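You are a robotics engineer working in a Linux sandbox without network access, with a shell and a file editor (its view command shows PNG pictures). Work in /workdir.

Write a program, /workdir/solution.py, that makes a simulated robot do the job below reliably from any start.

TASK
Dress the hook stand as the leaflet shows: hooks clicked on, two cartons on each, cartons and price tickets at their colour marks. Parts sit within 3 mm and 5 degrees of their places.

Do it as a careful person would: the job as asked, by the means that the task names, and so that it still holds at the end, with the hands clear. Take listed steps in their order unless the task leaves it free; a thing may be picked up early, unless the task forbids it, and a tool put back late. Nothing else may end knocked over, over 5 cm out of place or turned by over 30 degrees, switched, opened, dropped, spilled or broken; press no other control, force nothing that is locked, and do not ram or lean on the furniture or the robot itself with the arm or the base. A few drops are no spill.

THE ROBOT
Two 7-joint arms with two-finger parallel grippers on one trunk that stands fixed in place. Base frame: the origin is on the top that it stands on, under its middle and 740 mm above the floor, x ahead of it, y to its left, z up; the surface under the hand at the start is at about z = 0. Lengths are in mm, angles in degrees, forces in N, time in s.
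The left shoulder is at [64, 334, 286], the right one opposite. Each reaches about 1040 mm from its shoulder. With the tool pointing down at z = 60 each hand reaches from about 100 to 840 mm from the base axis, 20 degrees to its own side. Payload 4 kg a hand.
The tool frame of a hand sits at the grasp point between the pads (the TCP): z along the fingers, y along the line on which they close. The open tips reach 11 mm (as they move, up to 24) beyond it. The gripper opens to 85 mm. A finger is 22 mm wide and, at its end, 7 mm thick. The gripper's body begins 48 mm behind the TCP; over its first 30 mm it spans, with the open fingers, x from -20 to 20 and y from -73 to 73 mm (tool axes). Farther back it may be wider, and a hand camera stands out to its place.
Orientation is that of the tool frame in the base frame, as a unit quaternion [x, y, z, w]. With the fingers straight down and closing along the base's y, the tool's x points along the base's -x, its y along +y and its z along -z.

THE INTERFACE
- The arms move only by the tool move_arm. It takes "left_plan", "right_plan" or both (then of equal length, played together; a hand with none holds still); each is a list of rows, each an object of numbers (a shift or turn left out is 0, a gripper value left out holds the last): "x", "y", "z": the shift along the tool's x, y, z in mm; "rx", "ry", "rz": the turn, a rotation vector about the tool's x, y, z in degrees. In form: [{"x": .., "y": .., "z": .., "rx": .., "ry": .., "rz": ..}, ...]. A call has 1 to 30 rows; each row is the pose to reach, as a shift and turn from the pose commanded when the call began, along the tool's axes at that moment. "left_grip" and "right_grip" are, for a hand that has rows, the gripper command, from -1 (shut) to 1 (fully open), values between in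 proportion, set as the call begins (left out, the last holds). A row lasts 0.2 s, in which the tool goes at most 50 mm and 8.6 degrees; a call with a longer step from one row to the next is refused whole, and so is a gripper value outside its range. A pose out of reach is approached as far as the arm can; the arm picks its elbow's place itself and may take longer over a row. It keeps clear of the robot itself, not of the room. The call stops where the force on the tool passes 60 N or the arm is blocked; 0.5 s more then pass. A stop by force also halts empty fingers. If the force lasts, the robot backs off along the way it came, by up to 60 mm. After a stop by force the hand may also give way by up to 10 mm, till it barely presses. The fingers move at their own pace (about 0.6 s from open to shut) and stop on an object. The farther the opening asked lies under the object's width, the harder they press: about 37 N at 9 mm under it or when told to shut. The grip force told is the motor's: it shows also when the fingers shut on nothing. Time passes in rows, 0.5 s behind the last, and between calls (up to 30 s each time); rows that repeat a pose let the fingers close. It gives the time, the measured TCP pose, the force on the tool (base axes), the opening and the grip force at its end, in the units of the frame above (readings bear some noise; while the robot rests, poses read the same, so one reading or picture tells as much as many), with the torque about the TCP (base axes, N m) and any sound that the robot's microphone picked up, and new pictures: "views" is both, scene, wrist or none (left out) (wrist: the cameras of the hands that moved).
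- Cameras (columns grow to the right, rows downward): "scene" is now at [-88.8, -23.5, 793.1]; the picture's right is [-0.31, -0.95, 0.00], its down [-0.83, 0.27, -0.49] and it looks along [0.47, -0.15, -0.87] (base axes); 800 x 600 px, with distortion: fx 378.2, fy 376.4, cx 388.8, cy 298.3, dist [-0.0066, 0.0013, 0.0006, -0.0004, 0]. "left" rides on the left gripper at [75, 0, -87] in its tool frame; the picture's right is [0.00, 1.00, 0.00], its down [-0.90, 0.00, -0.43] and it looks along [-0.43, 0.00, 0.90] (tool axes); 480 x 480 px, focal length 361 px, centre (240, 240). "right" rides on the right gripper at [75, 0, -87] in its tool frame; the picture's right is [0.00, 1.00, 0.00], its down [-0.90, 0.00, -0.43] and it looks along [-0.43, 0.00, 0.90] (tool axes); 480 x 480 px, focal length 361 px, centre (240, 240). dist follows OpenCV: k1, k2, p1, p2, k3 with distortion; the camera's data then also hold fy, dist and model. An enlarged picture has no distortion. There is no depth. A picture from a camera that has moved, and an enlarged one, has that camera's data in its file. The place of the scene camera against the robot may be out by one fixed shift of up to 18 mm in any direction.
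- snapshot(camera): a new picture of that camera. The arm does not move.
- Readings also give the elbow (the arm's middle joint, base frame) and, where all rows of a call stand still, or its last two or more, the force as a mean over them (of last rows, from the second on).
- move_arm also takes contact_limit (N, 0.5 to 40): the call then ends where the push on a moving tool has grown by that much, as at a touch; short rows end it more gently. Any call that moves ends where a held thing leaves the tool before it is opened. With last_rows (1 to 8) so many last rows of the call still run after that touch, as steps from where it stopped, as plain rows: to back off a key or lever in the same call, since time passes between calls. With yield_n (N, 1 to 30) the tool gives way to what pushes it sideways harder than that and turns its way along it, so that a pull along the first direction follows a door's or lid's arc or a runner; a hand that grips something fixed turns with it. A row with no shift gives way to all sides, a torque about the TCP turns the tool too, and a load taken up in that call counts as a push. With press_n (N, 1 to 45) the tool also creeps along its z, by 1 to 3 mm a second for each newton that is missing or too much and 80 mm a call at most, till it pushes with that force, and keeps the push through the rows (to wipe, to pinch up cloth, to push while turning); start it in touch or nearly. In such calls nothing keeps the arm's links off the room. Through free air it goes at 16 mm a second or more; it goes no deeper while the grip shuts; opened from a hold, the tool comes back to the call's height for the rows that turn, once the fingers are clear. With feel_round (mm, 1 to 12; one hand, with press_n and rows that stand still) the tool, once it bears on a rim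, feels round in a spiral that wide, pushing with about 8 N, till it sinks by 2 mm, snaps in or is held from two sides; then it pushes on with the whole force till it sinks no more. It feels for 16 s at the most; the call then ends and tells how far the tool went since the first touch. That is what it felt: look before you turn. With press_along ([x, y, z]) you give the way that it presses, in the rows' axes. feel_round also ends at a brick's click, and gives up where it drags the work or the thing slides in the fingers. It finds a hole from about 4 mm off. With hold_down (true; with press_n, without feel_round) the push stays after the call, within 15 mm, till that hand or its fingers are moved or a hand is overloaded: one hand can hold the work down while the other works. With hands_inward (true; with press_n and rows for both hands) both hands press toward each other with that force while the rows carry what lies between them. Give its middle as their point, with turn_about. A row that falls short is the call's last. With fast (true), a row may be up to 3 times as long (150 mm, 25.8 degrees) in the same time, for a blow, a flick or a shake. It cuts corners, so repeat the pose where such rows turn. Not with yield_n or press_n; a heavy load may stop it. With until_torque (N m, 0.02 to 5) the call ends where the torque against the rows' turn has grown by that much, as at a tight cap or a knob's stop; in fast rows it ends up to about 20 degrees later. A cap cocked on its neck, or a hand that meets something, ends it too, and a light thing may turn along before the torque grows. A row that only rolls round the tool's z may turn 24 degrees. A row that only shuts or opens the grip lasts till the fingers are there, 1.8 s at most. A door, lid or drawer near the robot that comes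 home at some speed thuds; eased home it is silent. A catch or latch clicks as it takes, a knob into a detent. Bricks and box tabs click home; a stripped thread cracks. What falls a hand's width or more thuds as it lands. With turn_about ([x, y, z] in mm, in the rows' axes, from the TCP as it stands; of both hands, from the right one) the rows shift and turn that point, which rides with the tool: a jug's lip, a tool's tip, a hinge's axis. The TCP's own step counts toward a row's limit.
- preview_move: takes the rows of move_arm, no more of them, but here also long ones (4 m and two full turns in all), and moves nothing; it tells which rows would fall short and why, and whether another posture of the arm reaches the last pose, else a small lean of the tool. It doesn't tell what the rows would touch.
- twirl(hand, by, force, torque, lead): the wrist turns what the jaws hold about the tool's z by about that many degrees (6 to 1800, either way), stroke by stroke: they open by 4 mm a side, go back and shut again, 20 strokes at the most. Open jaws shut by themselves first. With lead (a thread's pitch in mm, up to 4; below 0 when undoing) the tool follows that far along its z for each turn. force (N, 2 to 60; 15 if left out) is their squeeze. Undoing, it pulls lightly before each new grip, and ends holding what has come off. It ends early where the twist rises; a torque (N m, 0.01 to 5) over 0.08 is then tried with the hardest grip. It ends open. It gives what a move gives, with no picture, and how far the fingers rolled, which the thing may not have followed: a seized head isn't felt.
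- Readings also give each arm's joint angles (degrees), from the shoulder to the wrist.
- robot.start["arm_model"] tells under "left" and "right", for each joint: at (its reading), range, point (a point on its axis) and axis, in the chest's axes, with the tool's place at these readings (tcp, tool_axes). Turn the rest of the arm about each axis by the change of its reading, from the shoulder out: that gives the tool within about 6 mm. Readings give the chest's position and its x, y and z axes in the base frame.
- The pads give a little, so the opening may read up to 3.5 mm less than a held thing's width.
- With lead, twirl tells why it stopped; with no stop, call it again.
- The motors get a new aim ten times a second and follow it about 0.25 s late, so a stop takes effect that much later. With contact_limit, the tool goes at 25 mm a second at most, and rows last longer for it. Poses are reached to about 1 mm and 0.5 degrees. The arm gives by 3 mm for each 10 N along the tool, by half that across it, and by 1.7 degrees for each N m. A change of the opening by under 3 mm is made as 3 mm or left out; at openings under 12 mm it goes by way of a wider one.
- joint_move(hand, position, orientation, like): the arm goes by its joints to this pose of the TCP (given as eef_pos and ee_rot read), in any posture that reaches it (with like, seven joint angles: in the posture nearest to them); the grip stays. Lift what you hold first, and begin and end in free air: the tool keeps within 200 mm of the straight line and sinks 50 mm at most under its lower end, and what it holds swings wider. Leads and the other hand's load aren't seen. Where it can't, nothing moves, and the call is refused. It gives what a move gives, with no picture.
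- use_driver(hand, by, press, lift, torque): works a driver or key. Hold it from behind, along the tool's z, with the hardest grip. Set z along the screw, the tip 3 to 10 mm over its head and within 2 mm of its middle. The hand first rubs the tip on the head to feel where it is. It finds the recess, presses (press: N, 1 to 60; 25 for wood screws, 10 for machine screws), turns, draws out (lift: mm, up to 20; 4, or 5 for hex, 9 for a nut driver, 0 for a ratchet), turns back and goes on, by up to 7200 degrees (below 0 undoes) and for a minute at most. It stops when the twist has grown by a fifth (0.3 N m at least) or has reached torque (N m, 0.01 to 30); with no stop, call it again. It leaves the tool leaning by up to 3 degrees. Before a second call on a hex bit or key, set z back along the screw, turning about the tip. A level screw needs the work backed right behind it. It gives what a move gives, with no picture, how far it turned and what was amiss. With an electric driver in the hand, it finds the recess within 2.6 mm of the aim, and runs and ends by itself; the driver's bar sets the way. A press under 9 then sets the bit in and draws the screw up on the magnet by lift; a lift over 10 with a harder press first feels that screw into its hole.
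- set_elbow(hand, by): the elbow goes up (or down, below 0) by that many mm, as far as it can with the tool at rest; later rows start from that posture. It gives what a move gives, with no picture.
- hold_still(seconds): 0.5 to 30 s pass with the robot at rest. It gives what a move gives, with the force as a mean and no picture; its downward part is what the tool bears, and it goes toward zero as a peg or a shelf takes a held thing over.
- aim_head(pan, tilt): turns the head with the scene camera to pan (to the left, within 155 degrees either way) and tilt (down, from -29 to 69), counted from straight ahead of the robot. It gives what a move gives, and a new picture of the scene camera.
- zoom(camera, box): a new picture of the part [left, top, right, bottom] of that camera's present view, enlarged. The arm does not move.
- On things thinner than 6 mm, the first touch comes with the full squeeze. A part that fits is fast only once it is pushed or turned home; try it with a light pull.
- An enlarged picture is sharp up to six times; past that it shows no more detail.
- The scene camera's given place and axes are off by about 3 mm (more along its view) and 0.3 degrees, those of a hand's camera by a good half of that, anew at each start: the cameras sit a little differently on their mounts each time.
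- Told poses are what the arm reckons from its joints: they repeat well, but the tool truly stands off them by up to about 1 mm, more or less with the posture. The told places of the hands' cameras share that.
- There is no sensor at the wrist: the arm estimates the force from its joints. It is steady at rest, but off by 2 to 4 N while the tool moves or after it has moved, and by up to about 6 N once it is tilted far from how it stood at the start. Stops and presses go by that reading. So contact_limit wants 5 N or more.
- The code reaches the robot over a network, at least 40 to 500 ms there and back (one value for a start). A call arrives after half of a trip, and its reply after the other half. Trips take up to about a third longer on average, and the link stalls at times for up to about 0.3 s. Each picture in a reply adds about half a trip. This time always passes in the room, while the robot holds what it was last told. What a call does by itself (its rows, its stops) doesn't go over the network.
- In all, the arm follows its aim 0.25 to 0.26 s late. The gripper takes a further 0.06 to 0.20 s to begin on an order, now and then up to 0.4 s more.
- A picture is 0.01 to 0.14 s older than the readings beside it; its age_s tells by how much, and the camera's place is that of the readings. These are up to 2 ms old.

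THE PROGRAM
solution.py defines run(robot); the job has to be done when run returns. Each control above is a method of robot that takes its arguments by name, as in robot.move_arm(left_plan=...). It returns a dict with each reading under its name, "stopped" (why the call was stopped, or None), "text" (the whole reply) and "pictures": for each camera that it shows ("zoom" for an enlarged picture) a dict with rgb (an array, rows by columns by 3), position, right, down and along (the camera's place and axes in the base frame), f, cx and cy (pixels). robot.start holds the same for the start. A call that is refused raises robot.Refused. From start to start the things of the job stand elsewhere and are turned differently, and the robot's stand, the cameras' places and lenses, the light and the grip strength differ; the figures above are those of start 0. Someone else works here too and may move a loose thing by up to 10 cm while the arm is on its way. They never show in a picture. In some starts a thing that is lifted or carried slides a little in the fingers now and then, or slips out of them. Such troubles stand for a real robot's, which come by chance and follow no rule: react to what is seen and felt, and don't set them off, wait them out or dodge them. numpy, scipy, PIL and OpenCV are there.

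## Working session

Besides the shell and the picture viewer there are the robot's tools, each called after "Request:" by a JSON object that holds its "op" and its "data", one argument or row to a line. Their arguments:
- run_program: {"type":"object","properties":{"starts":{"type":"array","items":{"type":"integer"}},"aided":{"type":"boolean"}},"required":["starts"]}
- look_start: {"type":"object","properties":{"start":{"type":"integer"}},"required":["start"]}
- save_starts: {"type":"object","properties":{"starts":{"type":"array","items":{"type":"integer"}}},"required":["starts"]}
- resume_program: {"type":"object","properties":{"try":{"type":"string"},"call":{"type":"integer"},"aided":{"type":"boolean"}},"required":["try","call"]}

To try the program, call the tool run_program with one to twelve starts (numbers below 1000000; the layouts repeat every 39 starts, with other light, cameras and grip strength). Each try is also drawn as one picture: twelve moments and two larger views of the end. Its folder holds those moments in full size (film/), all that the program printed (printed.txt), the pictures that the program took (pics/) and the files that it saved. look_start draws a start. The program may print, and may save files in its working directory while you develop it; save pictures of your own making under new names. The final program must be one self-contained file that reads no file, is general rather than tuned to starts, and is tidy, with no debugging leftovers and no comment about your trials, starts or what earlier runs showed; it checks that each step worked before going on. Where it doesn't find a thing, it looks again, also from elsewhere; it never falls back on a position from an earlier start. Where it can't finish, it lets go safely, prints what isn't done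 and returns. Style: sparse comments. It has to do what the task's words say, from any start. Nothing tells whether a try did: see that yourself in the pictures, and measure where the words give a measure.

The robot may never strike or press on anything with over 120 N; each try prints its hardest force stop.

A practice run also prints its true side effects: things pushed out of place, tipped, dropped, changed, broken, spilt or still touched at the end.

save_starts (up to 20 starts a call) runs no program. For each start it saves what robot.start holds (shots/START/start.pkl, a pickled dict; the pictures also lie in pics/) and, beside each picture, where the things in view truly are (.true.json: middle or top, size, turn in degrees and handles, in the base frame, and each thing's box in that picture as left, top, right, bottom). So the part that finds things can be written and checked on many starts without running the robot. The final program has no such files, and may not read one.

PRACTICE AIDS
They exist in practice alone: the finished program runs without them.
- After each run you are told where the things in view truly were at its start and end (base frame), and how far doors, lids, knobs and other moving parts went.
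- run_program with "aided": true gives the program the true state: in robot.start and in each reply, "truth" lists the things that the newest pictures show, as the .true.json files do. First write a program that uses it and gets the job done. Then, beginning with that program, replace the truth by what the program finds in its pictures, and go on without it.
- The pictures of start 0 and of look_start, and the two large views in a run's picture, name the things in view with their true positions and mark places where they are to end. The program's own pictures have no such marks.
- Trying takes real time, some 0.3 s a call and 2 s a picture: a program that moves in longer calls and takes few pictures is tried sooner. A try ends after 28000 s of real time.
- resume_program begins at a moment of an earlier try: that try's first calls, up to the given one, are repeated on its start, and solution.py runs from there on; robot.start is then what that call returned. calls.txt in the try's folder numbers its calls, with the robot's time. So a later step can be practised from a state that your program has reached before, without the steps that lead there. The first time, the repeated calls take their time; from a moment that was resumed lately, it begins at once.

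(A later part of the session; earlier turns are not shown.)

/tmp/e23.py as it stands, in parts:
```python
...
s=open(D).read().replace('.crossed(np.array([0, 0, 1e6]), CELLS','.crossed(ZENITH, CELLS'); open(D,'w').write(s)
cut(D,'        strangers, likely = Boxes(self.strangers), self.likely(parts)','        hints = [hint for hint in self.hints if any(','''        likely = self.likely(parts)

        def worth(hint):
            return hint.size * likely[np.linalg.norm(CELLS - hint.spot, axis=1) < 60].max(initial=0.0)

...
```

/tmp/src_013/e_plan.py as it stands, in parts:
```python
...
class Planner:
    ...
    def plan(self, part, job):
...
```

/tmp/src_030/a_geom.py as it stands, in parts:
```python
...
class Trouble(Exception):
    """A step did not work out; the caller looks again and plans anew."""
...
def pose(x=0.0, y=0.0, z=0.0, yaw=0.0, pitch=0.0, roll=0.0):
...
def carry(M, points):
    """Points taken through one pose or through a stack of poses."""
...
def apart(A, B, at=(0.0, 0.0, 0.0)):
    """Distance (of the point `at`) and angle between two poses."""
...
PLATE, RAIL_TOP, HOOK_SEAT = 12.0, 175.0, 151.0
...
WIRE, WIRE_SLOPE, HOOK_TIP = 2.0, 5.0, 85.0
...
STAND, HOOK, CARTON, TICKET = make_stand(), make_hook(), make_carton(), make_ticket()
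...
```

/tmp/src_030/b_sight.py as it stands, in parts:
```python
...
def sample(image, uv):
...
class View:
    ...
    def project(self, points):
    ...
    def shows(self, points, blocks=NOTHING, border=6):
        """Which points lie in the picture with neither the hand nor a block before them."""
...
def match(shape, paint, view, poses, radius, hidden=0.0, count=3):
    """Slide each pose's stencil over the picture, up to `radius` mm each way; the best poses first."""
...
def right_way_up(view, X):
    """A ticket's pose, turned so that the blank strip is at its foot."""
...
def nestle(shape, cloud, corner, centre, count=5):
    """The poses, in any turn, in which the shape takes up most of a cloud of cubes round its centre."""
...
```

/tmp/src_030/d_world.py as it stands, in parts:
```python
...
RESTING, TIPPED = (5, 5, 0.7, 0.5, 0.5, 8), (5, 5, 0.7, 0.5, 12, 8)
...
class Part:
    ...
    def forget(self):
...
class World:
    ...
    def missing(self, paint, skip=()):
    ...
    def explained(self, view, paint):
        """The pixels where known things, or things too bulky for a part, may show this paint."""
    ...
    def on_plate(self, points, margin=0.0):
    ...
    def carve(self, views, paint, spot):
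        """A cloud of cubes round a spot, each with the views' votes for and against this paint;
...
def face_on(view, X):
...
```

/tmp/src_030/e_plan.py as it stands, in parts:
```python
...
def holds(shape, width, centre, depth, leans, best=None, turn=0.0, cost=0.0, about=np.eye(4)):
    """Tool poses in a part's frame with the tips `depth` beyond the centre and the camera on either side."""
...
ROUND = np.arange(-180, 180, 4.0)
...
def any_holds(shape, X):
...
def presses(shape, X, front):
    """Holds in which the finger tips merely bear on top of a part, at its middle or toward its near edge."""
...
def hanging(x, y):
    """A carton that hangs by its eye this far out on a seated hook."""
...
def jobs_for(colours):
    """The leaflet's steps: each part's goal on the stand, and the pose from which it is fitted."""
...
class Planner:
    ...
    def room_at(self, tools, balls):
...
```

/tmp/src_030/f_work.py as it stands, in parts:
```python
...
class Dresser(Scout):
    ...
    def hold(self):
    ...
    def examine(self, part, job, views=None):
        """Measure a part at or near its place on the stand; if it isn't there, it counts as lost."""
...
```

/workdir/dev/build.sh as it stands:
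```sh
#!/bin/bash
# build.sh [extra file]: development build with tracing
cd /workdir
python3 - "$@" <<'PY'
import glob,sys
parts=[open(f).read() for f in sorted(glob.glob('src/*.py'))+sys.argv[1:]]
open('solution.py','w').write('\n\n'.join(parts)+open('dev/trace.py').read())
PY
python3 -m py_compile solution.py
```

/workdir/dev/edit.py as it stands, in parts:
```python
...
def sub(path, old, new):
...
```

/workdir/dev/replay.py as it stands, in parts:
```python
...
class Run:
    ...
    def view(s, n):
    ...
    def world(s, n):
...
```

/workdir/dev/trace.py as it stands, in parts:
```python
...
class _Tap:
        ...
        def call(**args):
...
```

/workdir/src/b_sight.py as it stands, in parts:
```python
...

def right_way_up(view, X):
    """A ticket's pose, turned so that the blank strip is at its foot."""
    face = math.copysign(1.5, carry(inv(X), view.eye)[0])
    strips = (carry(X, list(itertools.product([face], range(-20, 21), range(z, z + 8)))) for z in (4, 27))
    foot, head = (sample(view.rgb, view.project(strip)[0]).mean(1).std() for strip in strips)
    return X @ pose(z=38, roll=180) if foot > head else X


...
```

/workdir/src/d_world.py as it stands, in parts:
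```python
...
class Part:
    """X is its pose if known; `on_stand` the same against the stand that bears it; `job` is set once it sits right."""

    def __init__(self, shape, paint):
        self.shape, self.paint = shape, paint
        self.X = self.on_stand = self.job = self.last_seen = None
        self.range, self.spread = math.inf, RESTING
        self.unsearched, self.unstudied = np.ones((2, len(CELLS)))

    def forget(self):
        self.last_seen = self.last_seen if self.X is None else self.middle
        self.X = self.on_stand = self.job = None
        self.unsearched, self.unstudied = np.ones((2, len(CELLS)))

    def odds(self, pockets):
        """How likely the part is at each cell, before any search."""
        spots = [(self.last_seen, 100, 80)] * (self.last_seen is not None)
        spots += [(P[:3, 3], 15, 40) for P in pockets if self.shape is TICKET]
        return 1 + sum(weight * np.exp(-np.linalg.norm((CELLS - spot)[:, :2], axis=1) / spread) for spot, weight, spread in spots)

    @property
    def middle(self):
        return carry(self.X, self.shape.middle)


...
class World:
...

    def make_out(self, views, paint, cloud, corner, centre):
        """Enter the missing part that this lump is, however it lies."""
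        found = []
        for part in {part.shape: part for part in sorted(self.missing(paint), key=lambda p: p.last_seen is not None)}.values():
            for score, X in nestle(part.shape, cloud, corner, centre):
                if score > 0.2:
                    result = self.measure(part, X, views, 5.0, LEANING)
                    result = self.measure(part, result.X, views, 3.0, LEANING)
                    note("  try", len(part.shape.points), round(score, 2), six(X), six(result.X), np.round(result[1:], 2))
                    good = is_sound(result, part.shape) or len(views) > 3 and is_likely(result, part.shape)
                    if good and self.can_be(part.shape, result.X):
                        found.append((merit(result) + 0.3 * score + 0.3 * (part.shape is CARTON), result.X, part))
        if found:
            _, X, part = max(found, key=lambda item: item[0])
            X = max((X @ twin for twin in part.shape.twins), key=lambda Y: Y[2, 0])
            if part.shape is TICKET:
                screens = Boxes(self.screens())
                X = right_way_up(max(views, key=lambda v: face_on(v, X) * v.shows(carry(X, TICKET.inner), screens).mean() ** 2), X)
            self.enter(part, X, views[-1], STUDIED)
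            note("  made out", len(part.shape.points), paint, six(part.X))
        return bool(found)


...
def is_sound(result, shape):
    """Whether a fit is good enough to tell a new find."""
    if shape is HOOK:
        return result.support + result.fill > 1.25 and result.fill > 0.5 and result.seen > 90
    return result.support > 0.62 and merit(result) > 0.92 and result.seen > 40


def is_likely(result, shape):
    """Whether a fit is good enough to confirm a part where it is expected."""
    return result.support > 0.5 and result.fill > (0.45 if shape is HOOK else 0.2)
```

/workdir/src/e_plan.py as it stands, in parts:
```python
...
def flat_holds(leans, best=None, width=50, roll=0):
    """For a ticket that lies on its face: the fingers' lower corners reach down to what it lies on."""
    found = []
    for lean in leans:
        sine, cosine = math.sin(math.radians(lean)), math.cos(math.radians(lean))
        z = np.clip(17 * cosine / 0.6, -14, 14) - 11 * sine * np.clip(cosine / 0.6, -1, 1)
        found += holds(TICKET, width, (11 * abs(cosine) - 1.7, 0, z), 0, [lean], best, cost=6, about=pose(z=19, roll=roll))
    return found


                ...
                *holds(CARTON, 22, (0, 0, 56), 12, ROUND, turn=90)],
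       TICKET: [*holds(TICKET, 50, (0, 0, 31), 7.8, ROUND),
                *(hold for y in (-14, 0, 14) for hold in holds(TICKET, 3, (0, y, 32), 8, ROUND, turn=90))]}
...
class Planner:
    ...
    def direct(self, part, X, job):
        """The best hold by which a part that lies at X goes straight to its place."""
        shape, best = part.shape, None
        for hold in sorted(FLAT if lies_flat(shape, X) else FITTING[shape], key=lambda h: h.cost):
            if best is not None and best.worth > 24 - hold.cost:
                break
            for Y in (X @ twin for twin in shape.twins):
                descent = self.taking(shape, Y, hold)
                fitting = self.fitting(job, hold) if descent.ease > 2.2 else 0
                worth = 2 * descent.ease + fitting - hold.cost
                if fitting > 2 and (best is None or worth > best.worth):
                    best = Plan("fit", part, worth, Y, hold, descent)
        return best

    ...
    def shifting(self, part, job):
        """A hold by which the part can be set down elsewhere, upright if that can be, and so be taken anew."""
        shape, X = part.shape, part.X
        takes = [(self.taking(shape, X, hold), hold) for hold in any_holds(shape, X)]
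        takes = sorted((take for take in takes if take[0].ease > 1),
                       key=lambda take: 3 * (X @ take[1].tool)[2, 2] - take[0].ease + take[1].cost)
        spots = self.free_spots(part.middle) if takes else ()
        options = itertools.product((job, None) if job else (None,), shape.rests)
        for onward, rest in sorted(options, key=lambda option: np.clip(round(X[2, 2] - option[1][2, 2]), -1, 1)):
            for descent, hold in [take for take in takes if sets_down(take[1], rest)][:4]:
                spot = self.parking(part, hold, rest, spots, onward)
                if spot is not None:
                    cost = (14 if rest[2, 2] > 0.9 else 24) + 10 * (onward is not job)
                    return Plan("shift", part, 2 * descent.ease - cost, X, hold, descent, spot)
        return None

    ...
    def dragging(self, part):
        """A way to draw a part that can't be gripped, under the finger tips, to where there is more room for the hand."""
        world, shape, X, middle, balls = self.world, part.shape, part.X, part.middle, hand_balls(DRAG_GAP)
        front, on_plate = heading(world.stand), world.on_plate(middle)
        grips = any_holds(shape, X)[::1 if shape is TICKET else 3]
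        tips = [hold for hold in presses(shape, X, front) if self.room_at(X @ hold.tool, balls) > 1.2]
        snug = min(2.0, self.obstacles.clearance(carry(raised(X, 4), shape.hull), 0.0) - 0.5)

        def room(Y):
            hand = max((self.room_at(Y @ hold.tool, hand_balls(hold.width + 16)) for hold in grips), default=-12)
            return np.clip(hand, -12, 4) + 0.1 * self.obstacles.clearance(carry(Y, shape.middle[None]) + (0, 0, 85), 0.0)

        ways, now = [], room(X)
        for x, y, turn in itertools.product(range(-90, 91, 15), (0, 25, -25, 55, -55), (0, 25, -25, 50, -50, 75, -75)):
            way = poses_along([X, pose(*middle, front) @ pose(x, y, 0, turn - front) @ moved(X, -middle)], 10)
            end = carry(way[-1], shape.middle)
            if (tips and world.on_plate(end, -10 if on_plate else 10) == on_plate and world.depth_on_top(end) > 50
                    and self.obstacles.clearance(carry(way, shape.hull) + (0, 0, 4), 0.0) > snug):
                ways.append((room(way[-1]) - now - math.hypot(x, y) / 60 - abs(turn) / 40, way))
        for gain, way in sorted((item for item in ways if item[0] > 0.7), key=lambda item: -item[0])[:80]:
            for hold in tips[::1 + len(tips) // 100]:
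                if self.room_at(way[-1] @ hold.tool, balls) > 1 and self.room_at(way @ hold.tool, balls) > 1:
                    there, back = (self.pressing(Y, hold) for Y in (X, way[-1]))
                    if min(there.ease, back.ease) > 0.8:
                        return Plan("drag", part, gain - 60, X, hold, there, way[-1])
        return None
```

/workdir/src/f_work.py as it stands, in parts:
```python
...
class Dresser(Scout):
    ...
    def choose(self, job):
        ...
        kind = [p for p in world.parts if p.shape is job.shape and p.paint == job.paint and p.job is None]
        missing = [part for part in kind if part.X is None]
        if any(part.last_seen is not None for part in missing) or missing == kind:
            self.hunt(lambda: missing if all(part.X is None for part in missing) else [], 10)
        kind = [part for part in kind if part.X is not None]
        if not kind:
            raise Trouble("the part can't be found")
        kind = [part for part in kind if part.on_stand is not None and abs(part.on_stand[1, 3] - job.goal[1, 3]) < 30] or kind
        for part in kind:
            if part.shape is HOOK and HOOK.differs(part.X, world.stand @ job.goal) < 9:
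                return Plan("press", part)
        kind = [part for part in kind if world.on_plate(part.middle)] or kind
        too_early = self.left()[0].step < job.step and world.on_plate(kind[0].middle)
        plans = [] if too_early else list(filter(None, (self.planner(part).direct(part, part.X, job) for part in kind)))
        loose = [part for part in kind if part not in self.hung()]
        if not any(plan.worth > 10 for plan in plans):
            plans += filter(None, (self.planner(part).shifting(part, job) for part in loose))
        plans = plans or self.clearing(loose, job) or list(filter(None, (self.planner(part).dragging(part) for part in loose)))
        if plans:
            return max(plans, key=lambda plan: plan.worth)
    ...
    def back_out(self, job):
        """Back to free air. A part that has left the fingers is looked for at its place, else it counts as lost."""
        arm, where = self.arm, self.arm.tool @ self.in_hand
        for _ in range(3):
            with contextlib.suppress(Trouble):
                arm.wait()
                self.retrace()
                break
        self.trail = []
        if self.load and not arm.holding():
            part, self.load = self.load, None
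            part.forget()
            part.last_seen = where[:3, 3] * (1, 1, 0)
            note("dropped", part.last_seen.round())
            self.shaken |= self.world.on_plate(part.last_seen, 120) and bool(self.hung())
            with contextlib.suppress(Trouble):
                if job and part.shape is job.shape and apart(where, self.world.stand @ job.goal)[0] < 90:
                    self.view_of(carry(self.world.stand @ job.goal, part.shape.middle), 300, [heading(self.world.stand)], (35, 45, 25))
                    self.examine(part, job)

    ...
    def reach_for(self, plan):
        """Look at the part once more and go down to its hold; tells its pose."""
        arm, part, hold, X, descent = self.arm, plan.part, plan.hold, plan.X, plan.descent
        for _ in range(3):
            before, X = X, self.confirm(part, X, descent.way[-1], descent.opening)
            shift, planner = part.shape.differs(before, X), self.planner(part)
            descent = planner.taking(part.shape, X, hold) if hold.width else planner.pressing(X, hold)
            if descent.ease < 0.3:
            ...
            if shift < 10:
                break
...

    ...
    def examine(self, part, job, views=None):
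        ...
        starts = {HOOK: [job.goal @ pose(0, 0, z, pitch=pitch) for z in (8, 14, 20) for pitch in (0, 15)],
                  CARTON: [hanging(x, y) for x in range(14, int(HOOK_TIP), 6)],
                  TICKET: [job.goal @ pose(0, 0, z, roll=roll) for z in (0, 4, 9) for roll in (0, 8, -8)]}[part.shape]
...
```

```bash
cd /workdir && cat dev/edit.py && python3 - <<'E'
import sys; sys.path.insert(0,'dev')
from edit import *
sub(D,'''        self.range, self.spread = math.inf, RESTING
''','''        self.range, self.spread, self.tried = math.inf, RESTING, []
''')
sub(D,'''    @property
    def middle(self):
        return carry(self.X, self.shape.middle)
''','''    def is_fresh(self, tool):
        """A hold that has twice led nowhere isn't tried again."""
        return sum(max(apart(tool, old)) < 13 for old in self.tried) < 2

    @property
    def middle(self):
        return carry(self.X, self.shape.middle)
''')
sub(D,'''    return result.support > 0.5 and result.fill > (0.45 if shape is HOOK else 0.2)''',
'''    if shape is HOOK:
        return result.fill > 0.45 and result.support > max(0.35, min(0.5, 1.15 - result.fill))
    return result.support > 0.5 and result.fill > 0.2''')
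sub(E,'''            for Y in (X @ twin for twin in shape.twins):
                descent''','''            for Y in (X @ twin for twin in shape.twins if part.is_fresh(X @ twin @ hold.tool)):
                descent''')
sub(E,'''for hold in any_holds(shape, X)]
        takes = sorted''','''for hold in any_holds(shape, X) if part.is_fresh(X @ hold.tool)]
        takes = sorted''')
sub(E,'''tips = [hold for hold in presses(shape, X, front) if self.room_at(X @ hold.tool, balls) > 1.2]''',
'''tips = [hold for hold in presses(shape, X, front)
                if part.is_fresh(X @ hold.tool) and self.room_at(X @ hold.tool, balls) > 1.2]''')
sub(F,'''plan.hold, plan.X, plan.descent
''','''plan.hold, plan.X, plan.descent
        part.tried.append(X @ hold.tool)
''')
sub(F,'''        for part in kind:
            part.forget()
        raise Trouble("there is no way to take the part")''','''        for part in kind:
            part.forget()
            part.tried = []
        raise Trouble("there is no way to take the part")''')
sub(F,'''[hanging(x, y) for x in range(14, int(HOOK_TIP), 6)]''','''[hanging(x, y) @ pose(yaw=yaw) for yaw in (0, 22, -22) for x in range(14, int(HOOK_TIP), 6)]''')
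sub(F,'''                if job and part.shape is job.shape and apart(where, self.world.stand @ job.goal)[0] < 90:''',
'''                if job and part.shape is job.shape and np.linalg.norm((where - self.world.stand @ job.goal)[:2, 3]) < 90:''')
sub(B,'''def right_way_up(view, X):
    """A ticket's pose, turned so that the blank strip is at its foot."""''','''def right_way_up(view, X, blocks):
    """A ticket's pose, turned so that the blank strip, or else the hidden one, is at its foot."""''')
sub(B,'''sample(view.rgb, view.project(strip)[0]).mean(1).std() for strip in strips)''',
'''sample(view.rgb, view.project(strip)[0]).mean(1).std() * (view.shows(strip, blocks).mean() > 0.4)
                  for strip in strips)''')
sub(D,'''                X = right_way_up(max(views, key=lambda v: face_on(v, X) * v.shows(carry(X, TICKET.inner), screens).mean() ** 2), X)''',
'''                view = max(views, key=lambda v: face_on(v, X) * v.shows(carry(X, TICKET.inner), screens).mean() ** 2)
                X = right_way_up(view, X, screens)''')
sub(E,'''       TICKET: [*holds(TICKET, 50, (0, 0, 31), 7.8, ROUND),''','''       TICKET: [*holds(TICKET, 50, (0, 0, 31), 7.8, ROUND), *holds(TICKET, 50, (0, 0, 7), 7.8, ROUND, cost=4),''')
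E
cat dev/lib.py | head -70; cat dev/cover.py
```

```text
A,B,C,D,E,F=['/workdir/src/'+n+'.py' for n in ('a_geom','b_sight','c_arm','d_world','e_plan','f_work')]
def sub(path, old, new):
    s=open(path).read()
    assert s.count(old)==1, (path, s.count(old), old)
    open(path,'w').write(s.replace(old,new))
def cut(path, start, end, new):
    """replace from start up to (not including) end"""
    s=open(path).read()
    assert s.count(start)==1, (path, s.count(start), start)
    i=s.index(start); j=len(s) if end is None else s.index(end,i+len(start))
    open(path,'w').write(s[:i]+new+s[j:])
"""Loads the program's parts into one namespace, and saved pictures / truth."""
import glob, json, pickle, sys, os
import numpy as np, cv2
def source():
    return '\n\n'.join(open(f).read() for f in sorted(glob.glob('/workdir/src/*.py')))
for _f in sorted(glob.glob('/workdir/src/*.py')):
    exec(compile(open(_f).read(), _f, 'exec'), globals())
def picture(path):
    path = path[:-4] if path.endswith('.png') else path
    c = json.load(open(path + '.json'))
    for k in ('position', 'right', 'down', 'along'): c[k] = np.array(c[k], float)
    c['rgb'] = cv2.imread(path + '.png')[:, :, ::-1].copy()
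    return c
def start(n): return pickle.load(open(f'/workdir/shots/{n}/start.pkl', 'rb'))
NAMES = {'plaster': 'red', 'floss': 'green', 'bud': 'blue', 'hair tie': 'yellow'}
def truth_pose(t):
    c = t['centre']
    if 'hook' in t['name'] and 'stand' not in t['name']:
        return 'hook', 'metal', pose(c[0], c[1], 0.6, t['yaw'] - 90) @ pose(-40, 0, 0, pitch=5)
    for k in ('carton', 'ticket'):
        if t['name'].endswith(k):
            return k, NAMES[t['name'][:-len(k) - 1]], pose(c[0], c[1], t['foot_top_z'][0], t['yaw'] - 90)
    if 'hook stand' in t['name']:
        return 'stand', 'dark', pose(c[0], c[1], 0, t['yaw'] - 90) @ pose(-50)
    return t['name'], None, pose(*c, t['yaw'])
def truth(n):
    seen = {}
    for f in glob.glob(f'/workdir/shots/{n}/pics/*.true.json'):
        for t in json.load(open(f))['things']: seen[(t['name'], tuple(t['centre']))] = t
    return [truth_pose(t) for t in seen.values()]
def draw(view, items, k=2, rot=False, blocks=None):
    """items: (shape, X, bgr)"""
    im = cv2.resize(np.clip(view.rgb[:, :, ::-1], 0, 255).astype(np.uint8), None, fx=k, fy=k, interpolation=cv2.INTER_CUBIC)
    for shape, X, col in items:
        e = view.edges(shape, X, 'metal', 1, blocks or NOTHING)
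        if e is None: continue
        for (u, v), o in zip(view.project(e[0])[0] * k, e[5]):
            cv2.circle(im, (int((u - .5) * 16), int((v - .5) * 16)), 14 if o else 8, col, -1, cv2.LINE_AA, 4)
    return im[::-1, ::-1].copy() if rot else im
def classes(view):
    col = dict(table=(120, 160, 180), metal=(255, 255, 255), red=(0, 0, 255), green=(0, 200, 0), blue=(255, 80, 0), yellow=(0, 230, 255))
    return np.clip(sum(view.paint(k)[..., None] * np.array(c) for k, c in col.items()), 0, 255).astype(np.uint8)
def grid(ims, cols, path='/tmp/m.png'):
    h, w = max(i.shape[0] for i in ims), max(i.shape[1] for i in ims)
    ims = [np.pad(i, ((0, h - i.shape[0]), (0, w - i.shape[1]), (0, 0))) for i in ims]
    while len(ims) % cols: ims.append(ims[0] * 0)
    cv2.imwrite(path, np.vstack([np.hstack(ims[i:i + cols]) for i in range(0, len(ims), cols)]))
def six(X):
    return np.round([*X[:3, 3], *Rotation.from_matrix(X[:3, :3]).as_euler('ZYX', degrees=True)], 1).tolist()
np.set_printoptions(suppress=True, linewidth=200)
def replies(run):
    out = []
    with open(f'/workdir/runs/{run}/replies.pkl', 'rb') as f:
        while True:
            try: name, args, r = pickle.load(f)
            except EOFError: return out
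            for p in (r.get('pictures') or {}).values(): p['rgb'] = cv2.imdecode(p['rgb'], 1)
            out.append((name, args, r))
class Fake:
    class Refused(Exception): pass
    class End(BaseException): pass
    def __init__(s, run, upto=10**9):
        s.log = replies(run); s.start = s.log[0][2]; s.i = 0; s.upto = upto
    def __getattr__(s, name):
        def call(**args):
            s.i += 1
            if s.i >= min(len(s.log), s.upto + 1): raise Fake.End('end of record')
            n, a, r = s.log[s.i]
            if n != name: raise Fake.End(f'call {s.i}: recorded {n}, now {name}')
            if 'refused' in r: raise Fake.Refused(r['refused'])
"""cover.py SEED N RUN...: drops parts at random in replayed worlds and follows the planner until it fits them."""
import sys,time,types; sys.path.insert(0,'/workdir/dev')
from replay import *
import warnings; warnings.simplefilter('ignore')
def dresser(W):
    d=Dresser.__new__(Dresser); d.world=W; d.arm=types.SimpleNamespace(reach=W.reach); d.load=None; d.jobs=jobs_for(W.colours); d.hunt=lambda *a:None
    for p in W.known():
        if p.on_stand is not None and p is not W.load:
            p.job=min((j for j in d.jobs if j.shape is p.shape),key=lambda j:apart(j.goal,p.on_stand)[0])
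    return d
def case(r,seed):
    g=np.random.default_rng(seed)
    ns=sorted(r.snap); held=[n for a,n in zip(ns,ns[1:]) if any(p[3] for p in r.snap[n]['parts']) and not any(p[3] for p in r.snap[a]['parts'])]
    n=int(g.choice(held)); W=r.world(n); d=dresser(W); p=W.load
    job=[j for j in d.left() if j.shape is p.shape and j.paint==p.paint]
    if not job: return None
    if os.environ.get('ONLY') and SH[os.environ['ONLY']] is not p.shape: return None
    job=job[0]; a=p.middle*(1,1,0); b=(W.stand@job.near)[:3,3]*(1,1,0)
    obst=W.obstacles([p])
    for _ in range(200):
        xy=a+(b-a)*np.clip(g.uniform(-.3,1.1),0,1)+g.normal(0,45,3)*(1,1,0)
        yaw=g.uniform(-180,180)
        if os.environ.get('NEAR'):
            x={HOOK:g.normal(20,55),CARTON:g.uniform(25,150),TICKET:g.normal(110,45)}[p.shape]
            xy=carry(W.stand,(x,job.goal[1,3]+g.normal(0,30),0))*(1,1,0)
            if p.shape is CARTON and g.random()<.5: yaw=heading(W.stand)+g.normal(0,8)
        rests=[x for x in p.shape.rests if not (p.shape is TICKET and x[2,2]>.9)]
        if p.shape is HOOK: rests=[rests[i] for i in (0,0,0,1,2,3,4,4)]
        if p.shape is CARTON: rests=[rests[i] for i in (0,0,1,1,1,2)]
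        X=pose(*xy,yaw)@rests[g.integers(len(rests))]
        if W.on_plate(carry(X,p.shape.middle)): X=raised(X,PLATE)
        if W.depth_on_top(xy)>25 and obst.clearance(carry(X,p.shape.hull),0.)>-0.3 and obst.clearance(carry(X,p.shape.inner),0.)>0: break
    else: return None
    p.X=X; p.on_stand=None; p.job=None; W.load=None
    for q in W.parts:
        if q is not p and q.shape is p.shape and q.paint==p.paint and q.job is None: q.paint='none'
    return n,W,d,p,job
def follow(W,d,p,job):
    acts=[]
    for _ in range(7):
        try: plan=d.choose(job)
        except Trouble as t: return acts+['FAIL '+str(t)]
        acts.append(plan.action+('' if plan.part is p else '*')+f'{plan.worth:.0f}')
        q=plan.part
        if plan.action=='fit': return acts
        if plan.action=='unhang': q.X=q.on_stand=q.job=None; q.paint='none'
        else:
            q.X=plan.spot
            if q.shape is HOOK and q.X[2,2]<-.999: q.X=level(q.X,0)@pose(30)@HOOK.rests[4]
    return acts+['FAIL loop']
if __name__=='__main__':
    seed,N=int(sys.argv[1]),int(sys.argv[2]); runs={k:Run(k) for k in sys.argv[3:]}
    for s in range(seed,seed+N):
        k=list(runs)[s%len(runs)]; c=case(runs[k],s)
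        if not c: continue
        n,W,d,p,job=c; X=p.X; t=time.process_time(); acts=follow(W,d,p,job)
        print(s,k,n,job.name,six(inv(W.stand)@X),'edge',round(W.depth_on_top(X[:3,3])),acts,round(time.process_time()-t),flush=True)
```

```bash
cd /workdir && python3 - <<'E'
import sys; sys.path.insert(0,'dev')
from edit import *
sub(D,'''    def make_out(self, views, paint, cloud, corner, centre):''','''    def lying(self, part, view, spot):
        """For each side that the part can lie on, its likeliest pose on the table or the plate near this spot."""
        floor, hidden = pose(*spot[:2], PLATE * self.on_plate(spot)), self.explained(view, part.paint)
        turns = ([floor @ pose(yaw=yaw) @ rest for yaw in range(0, 360, 8)] for rest in part.shape.rests)
        return [hit for poses in turns for hit in match(part.shape, part.paint, view, poses, 40, hidden, 1) if hit[0] > 0.35]

    def make_out(self, views, paint, cloud, corner, centre):''')
sub(D,'''        found = []
        for part in {part.shape: part for part in sorted(self.missing(paint), key=lambda p: p.last_seen is not None)}.values():
            for score, X in nestle(part.shape, cloud, corner, centre):''','''        found = []
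        for part in {part.shape: part for part in sorted(self.missing(paint), key=lambda p: p.last_seen is not None)}.values():
            for score, X in nestle(part.shape, cloud, corner, centre) + self.lying(part, views[-1], centre):''')
sub(D,'''return [hit for poses in turns''','''return [hit for poses in turns''')
E
cat > /tmp/t1.py <<'E'
import sys,time; sys.path.insert(0,'/workdir/dev')
from replay import *
import lib
lib.note=lambda *a: print(*a)
r=Run('030_start23'); W=r.world(513); V=[r.view(n) for n in (503,505,511,513,517)]
for p in W.missing('green'): p.last_seen=np.array([400,-290,0.])
for k in (3,4,5):
    W=r.world(513); t=time.time()
    cloud,corner,spot,size=W.carve(V[:k],'green',np.array([345,-281,42.]))
    print(k,W.make_out(V[:k],'green',cloud,corner,spot),time.time()-t)
W=r.world(487); jobs=jobs_for(W.colours); job=[j for j in jobs if j.name=='back green carton'][0]
d=Dresser.__new__(Dresser); d.world=W; p=W.missing('green')[0]
d.examine(p,job,[r.view(n) for n in (483,485,487)])
E
python3 /tmp/t1.py 2>&1 | grep -v Warn | cut -c1-170
```

```text
  print(k,W.make_out(V[:k],'green',cloud,corner,spot),time.time()-t)
  try 372 0.86 [352.1, -277.2, 19.8, -134.5, 23.2, 9.1] [354.9, -283.7, 24.8, -124.6, 18.7, 16.0] [  0.16 273.     0.76]
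  try 372 0.86 [335.8, -275.3, 16.7, -129.0, 15.3, -3.0] [332.6, -277.2, 14.7, -123.8, 12.5, -6.5] [  0.17 313.     0.83]
  try 372 0.83 [308.6, -293.8, 87.9, 62.7, -32.1, 148.3] [312.5, -295.9, 90.9, 57.3, -36.8, 155.3] [  0.18 279.     0.75]
  try 372 0.83 [311.1, -296.2, 75.1, 71.5, -43.4, 143.3] [313.1, -300.3, 73.3, 69.8, -48.2, 147.6] [  0.19 312.     0.77]
  try 372 0.83 [311.8, -295.9, 85.2, 53.7, -38.5, 158.2] [312.5, -296.0, 90.8, 57.6, -36.8, 155.3] [  0.18 277.     0.75]
  try 372 0.74 [309.9, -266.2, 12.0, -176.0, 0.0, 0.0] [313.7, -265.2, 12.6, 179.6, 4.0, -1.9] [  0.19 276.     0.6 ]
  try 372 0.48 [300.9, -262.4, 23.0, 168.0, -90.0, 0.0] [304.6, -261.5, 13.0, 153.2, -78.6, 12.0] [  0.31 307.     0.88]
  try 372 0.63 [312.7, -234.5, 39.0, 0.0, 0.0, 90.0] [313.9, -237.5, 30.6, -3.0, 3.6, 81.3] [  0.16 258.     0.56]
3 False 2.711305618286133
  try 372 0.89 [344.3, -274.6, 17.5, 46.8, -20.3, 1.5] [346.6, -272.0, 22.2, 52.2, -23.7, 1.5] [  0.15 441.     0.81]
  try 372 0.88 [343.5, -265.7, 21.2, -133.1, 24.2, -4.6] [342.1, -260.4, 20.7, -126.2, 28.0, -8.5] [  0.13 423.     0.8 ]
  try 372 0.84 [314.2, -293.4, 99.8, 53.1, -24.6, 166.2] [311.4, -296.1, 98.3, 60.8, -28.5, 157.5] [  0.2  410.     0.79]
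  try 372 0.84 [320.3, -295.0, 93.1, 37.1, -33.6, 168.8] [315.5, -297.1, 94.2, 46.3, -37.9, 159.9] [  0.18 386.     0.8 ]
  try 372 0.83 [316.0, -289.9, 93.1, -139.8, 34.6, -171.5] [313.7, -296.0, 94.4, -137.0, 38.9, -174.9] [  0.16 416.     0.79]
  try 372 0.7 [429.5, -365.1, 12.0, 24.0, 0.0, 0.0] [423.3, -358.9, 18.7, 30.6, -2.9, 6.7] [  0.1  430.     0.13]
  try 372 0.67 [391.9, -292.8, 23.0, -24.0, -90.0, 0.0] [395.5, -288.8, 22.5, 14.3, -89.6, -33.4] [  0.68 449.     0.9 ]
  try 372 0.6 [279.9, -258.3, 39.0, 96.0, 0.0, 90.0] [277.8, -249.8, 46.4, 87.4, -1.0, 94.6] [  0.21 424.     0.53]
  made out 372 green [395.5, -288.8, 22.5, 14.3, -89.6, -33.4]
4 True 3.132559061050415
  try 372 0.92 [343.4, -276.2, 16.9, -131.7, 15.5, 4.5] [349.4, -277.0, 22.9, -127.8, 21.0, 13.2] [  0.11 500.     0.84]
  try 372 0.88 [322.2, -294.6, 99.7, -136.8, 27.7, -173.6] [320.7, -294.9, 101.0, -125.7, 26.4, -163.5] [  0.16 507.     0.8 ]
  try 372 0.88 [320.7, -293.2, 96.2, 53.3, -27.9, 159.7] [318.9, -296.4, 99.8, 56.1, -29.1, 158.2] [  0.17 513.     0.83]
  try 372 0.87 [317.6, -291.9, 91.1, -136.1, 37.5, -163.7] [315.0, -296.0, 94.2, -132.9, 37.7, -163.1] [  0.18 486.     0.81]
  try 372 0.87 [318.7, -291.3, 102.4, 43.0, -22.5, 173.2] [321.8, -295.1, 102.6, 33.6, -23.0, -178.5] [  0.16 525.     0.82]
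  try 372 0.63 [325.9, -288.9, 12.0, -88.0, 0.0, 0.0] [323.9, -290.6, 16.9, -94.8, -2.3, -0.8] [  0.15 498.     0.73]
  try 372 0.67 [307.1, -283.6, 23.0, -176.0, -90.0, 0.0] [308.3, -280.9, 22.1, -175.0, -87.3, -4.1] [  0.23 551.     0.84]
  try 372 0.57 [284.9, -237.8, 39.0, 24.0, 0.0, 90.0] [290.0, -234.1, 36.9, 18.5, -1.9, 87.4] [  0.12 520.     0.5 ]
5 False 4.09845757484436
  examine back green carton [-6.0, -3.8, -0.7, 26.9, -0.5, -2.2] [  0.87 367.     0.83] 14
```

```bash
cd /workdir && cat dev/drop.py dev/buildh.sh dev/push.py; python3 - <<'E'
import sys; sys.path.insert(0,'dev')
from edit import *
sub('/workdir/dev/trace.py','''        def call(**args):
            try:''','''        def call(**args):
            if s.n > 900 or _time.process_time() > 700: raise RuntimeError('dev cap')
            try:''')
E
```

```text
# ---- test harness: the fingers let go at random moments of a carry
import os as _os
_RATE, _SALT = __RATE__, __SALT__
_H = {}
_init0 = Dresser.__init__
def _init(self, robot):
    _H['d'] = self; _H['rng'] = np.random.default_rng(int(abs(robot.start['left_eef_pos'][0]) * 10) + _SALT); _H['grip'] = 1.0
    _init0(self, robot)
Dresser.__init__ = _init
_call0 = Arm.call
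def _call(self, control, **a):
    d = _H.get('d'); key = self.side + '_plan'; gk = self.side + '_grip'
    if control != 'move_arm': return _call0(self, control, **a)
    _H['grip'] = a.get(gk, _H['grip'])
    load = getattr(d, 'load', None)
    if load is not _H.get('load'):
        _H['load'] = load; _H['due'] = self.reply['clock'] + _H['rng'].uniform(0.7, 6) if load is not None and _H['rng'].random() < _RATE[3] else 1e9
    if load is None or gk in a or not self.holding() or self.tool[2, 3] < 70 and len(a[key]) < 4: return _call0(self, control, **a)
    rows = a[key]; rate = _RATE[[HOOK, CARTON, TICKET].index(load.shape)] * (3 if 'contact_limit' in a else 1)
    hit = np.flatnonzero((_H['rng'].random(len(rows)) < rate) | (self.reply['clock'] + 0.4 + 0.2 * np.arange(len(rows)) > _H['due']))
    if not len(hit): return _call0(self, control, **a)
    _H['due'] = 1e9; k = int(hit[0]); Ms = [twist(np.array([r[n] for n in ('x', 'y', 'z', 'rx', 'ry', 'rz')])) for r in rows]
    extra = {n: v for n, v in a.items() if n == 'contact_limit'}
    if k:
        _call0(self, control, **{key: rows[:k]}, **extra)
        if self.reply['stopped']: return
    base = Ms[k - 1] if k else np.eye(4)
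    def row(M): return dict(zip(('x', 'y', 'z', 'rx', 'ry', 'rz'), map(float, [*M[:3, 3], *Rotation.from_matrix(M[:3, :3]).as_rotvec(degrees=True)])))
    note('HARNESS drop', load.paint, six(self.tool @ d.in_hand), 'stand', six(inv(d.world.stand) @ self.tool @ d.in_hand))
    _call0(self, control, **{key: [row(inv(base) @ M) for M in Ms[k:k + 3]], gk: min(1.0, 2 * (self.gap + 7) / 85 - 1)}, **extra)
    _call0(self, control, **{key: [row(np.eye(4))] * 2, gk: _H['grip']})
    self.reply = dict(self.reply, stopped='the held thing left the tool')
Arm.call = _call
_do0, _left0, _fails, _skipped = Dresser.do, Dresser.left, Counter(), set()
def _do(self, job):
    try:
        return _do0(self, job)
    except Trouble as t:
        _fails[job.name] += 'left the tool' not in str(t)
        if _fails[job.name] >= 4:
            note('HARNESS skip', job.name); _skipped.add(job.name)
            _skipped.update(j.name for j in self.jobs if job.step < j.step < 3 and j.goal[1, 3] == job.goal[1, 3])
        raise
Dresser.do = _do
Dresser.left = lambda self: [j for j in _left0(self) if j.name not in _skipped]
#!/bin/bash
# buildh.sh "(hook,carton,ticket rates)" SALT
cd /workdir; sed -e "s/__RATE__/$1/; s/__SALT__/$2/" dev/drop.py > /tmp/drop_h.py; dev/build.sh /tmp/drop_h.py
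# ---- test harness: before the first look at the full rows, the hand pushes a pair of cartons back
_inspect0, _pushed = Dresser.inspect, []
def _inspect(self):
    if len(self.hung()) == 8 and not _pushed:
        _pushed.append(1)
        for y, by in __PUSH__:
            tip = self.world.stand @ pose(55.3 + 11 + 4, y, 130, pitch=50, roll=180) @ pose(z=-tip_reach(0))
            out = moved(tip, self.world.stand[:3, 0] * 50)
            self.travel(raised(out, 90), 0.0)
            self.arm.go(out, tip, moved(tip, -self.world.stand[:3, 0] * by), step=5)
            self.arm.go(out, raised(out, 90), step=10)
            note('HARNESS pushed', y, by)
    _inspect0(self)
Dresser.inspect = _inspect
```

```bash
cd /workdir && dev/build.sh && rm -rf /tmp/src_031 && cp -r src /tmp/src_031
```

```text
(no output)
```

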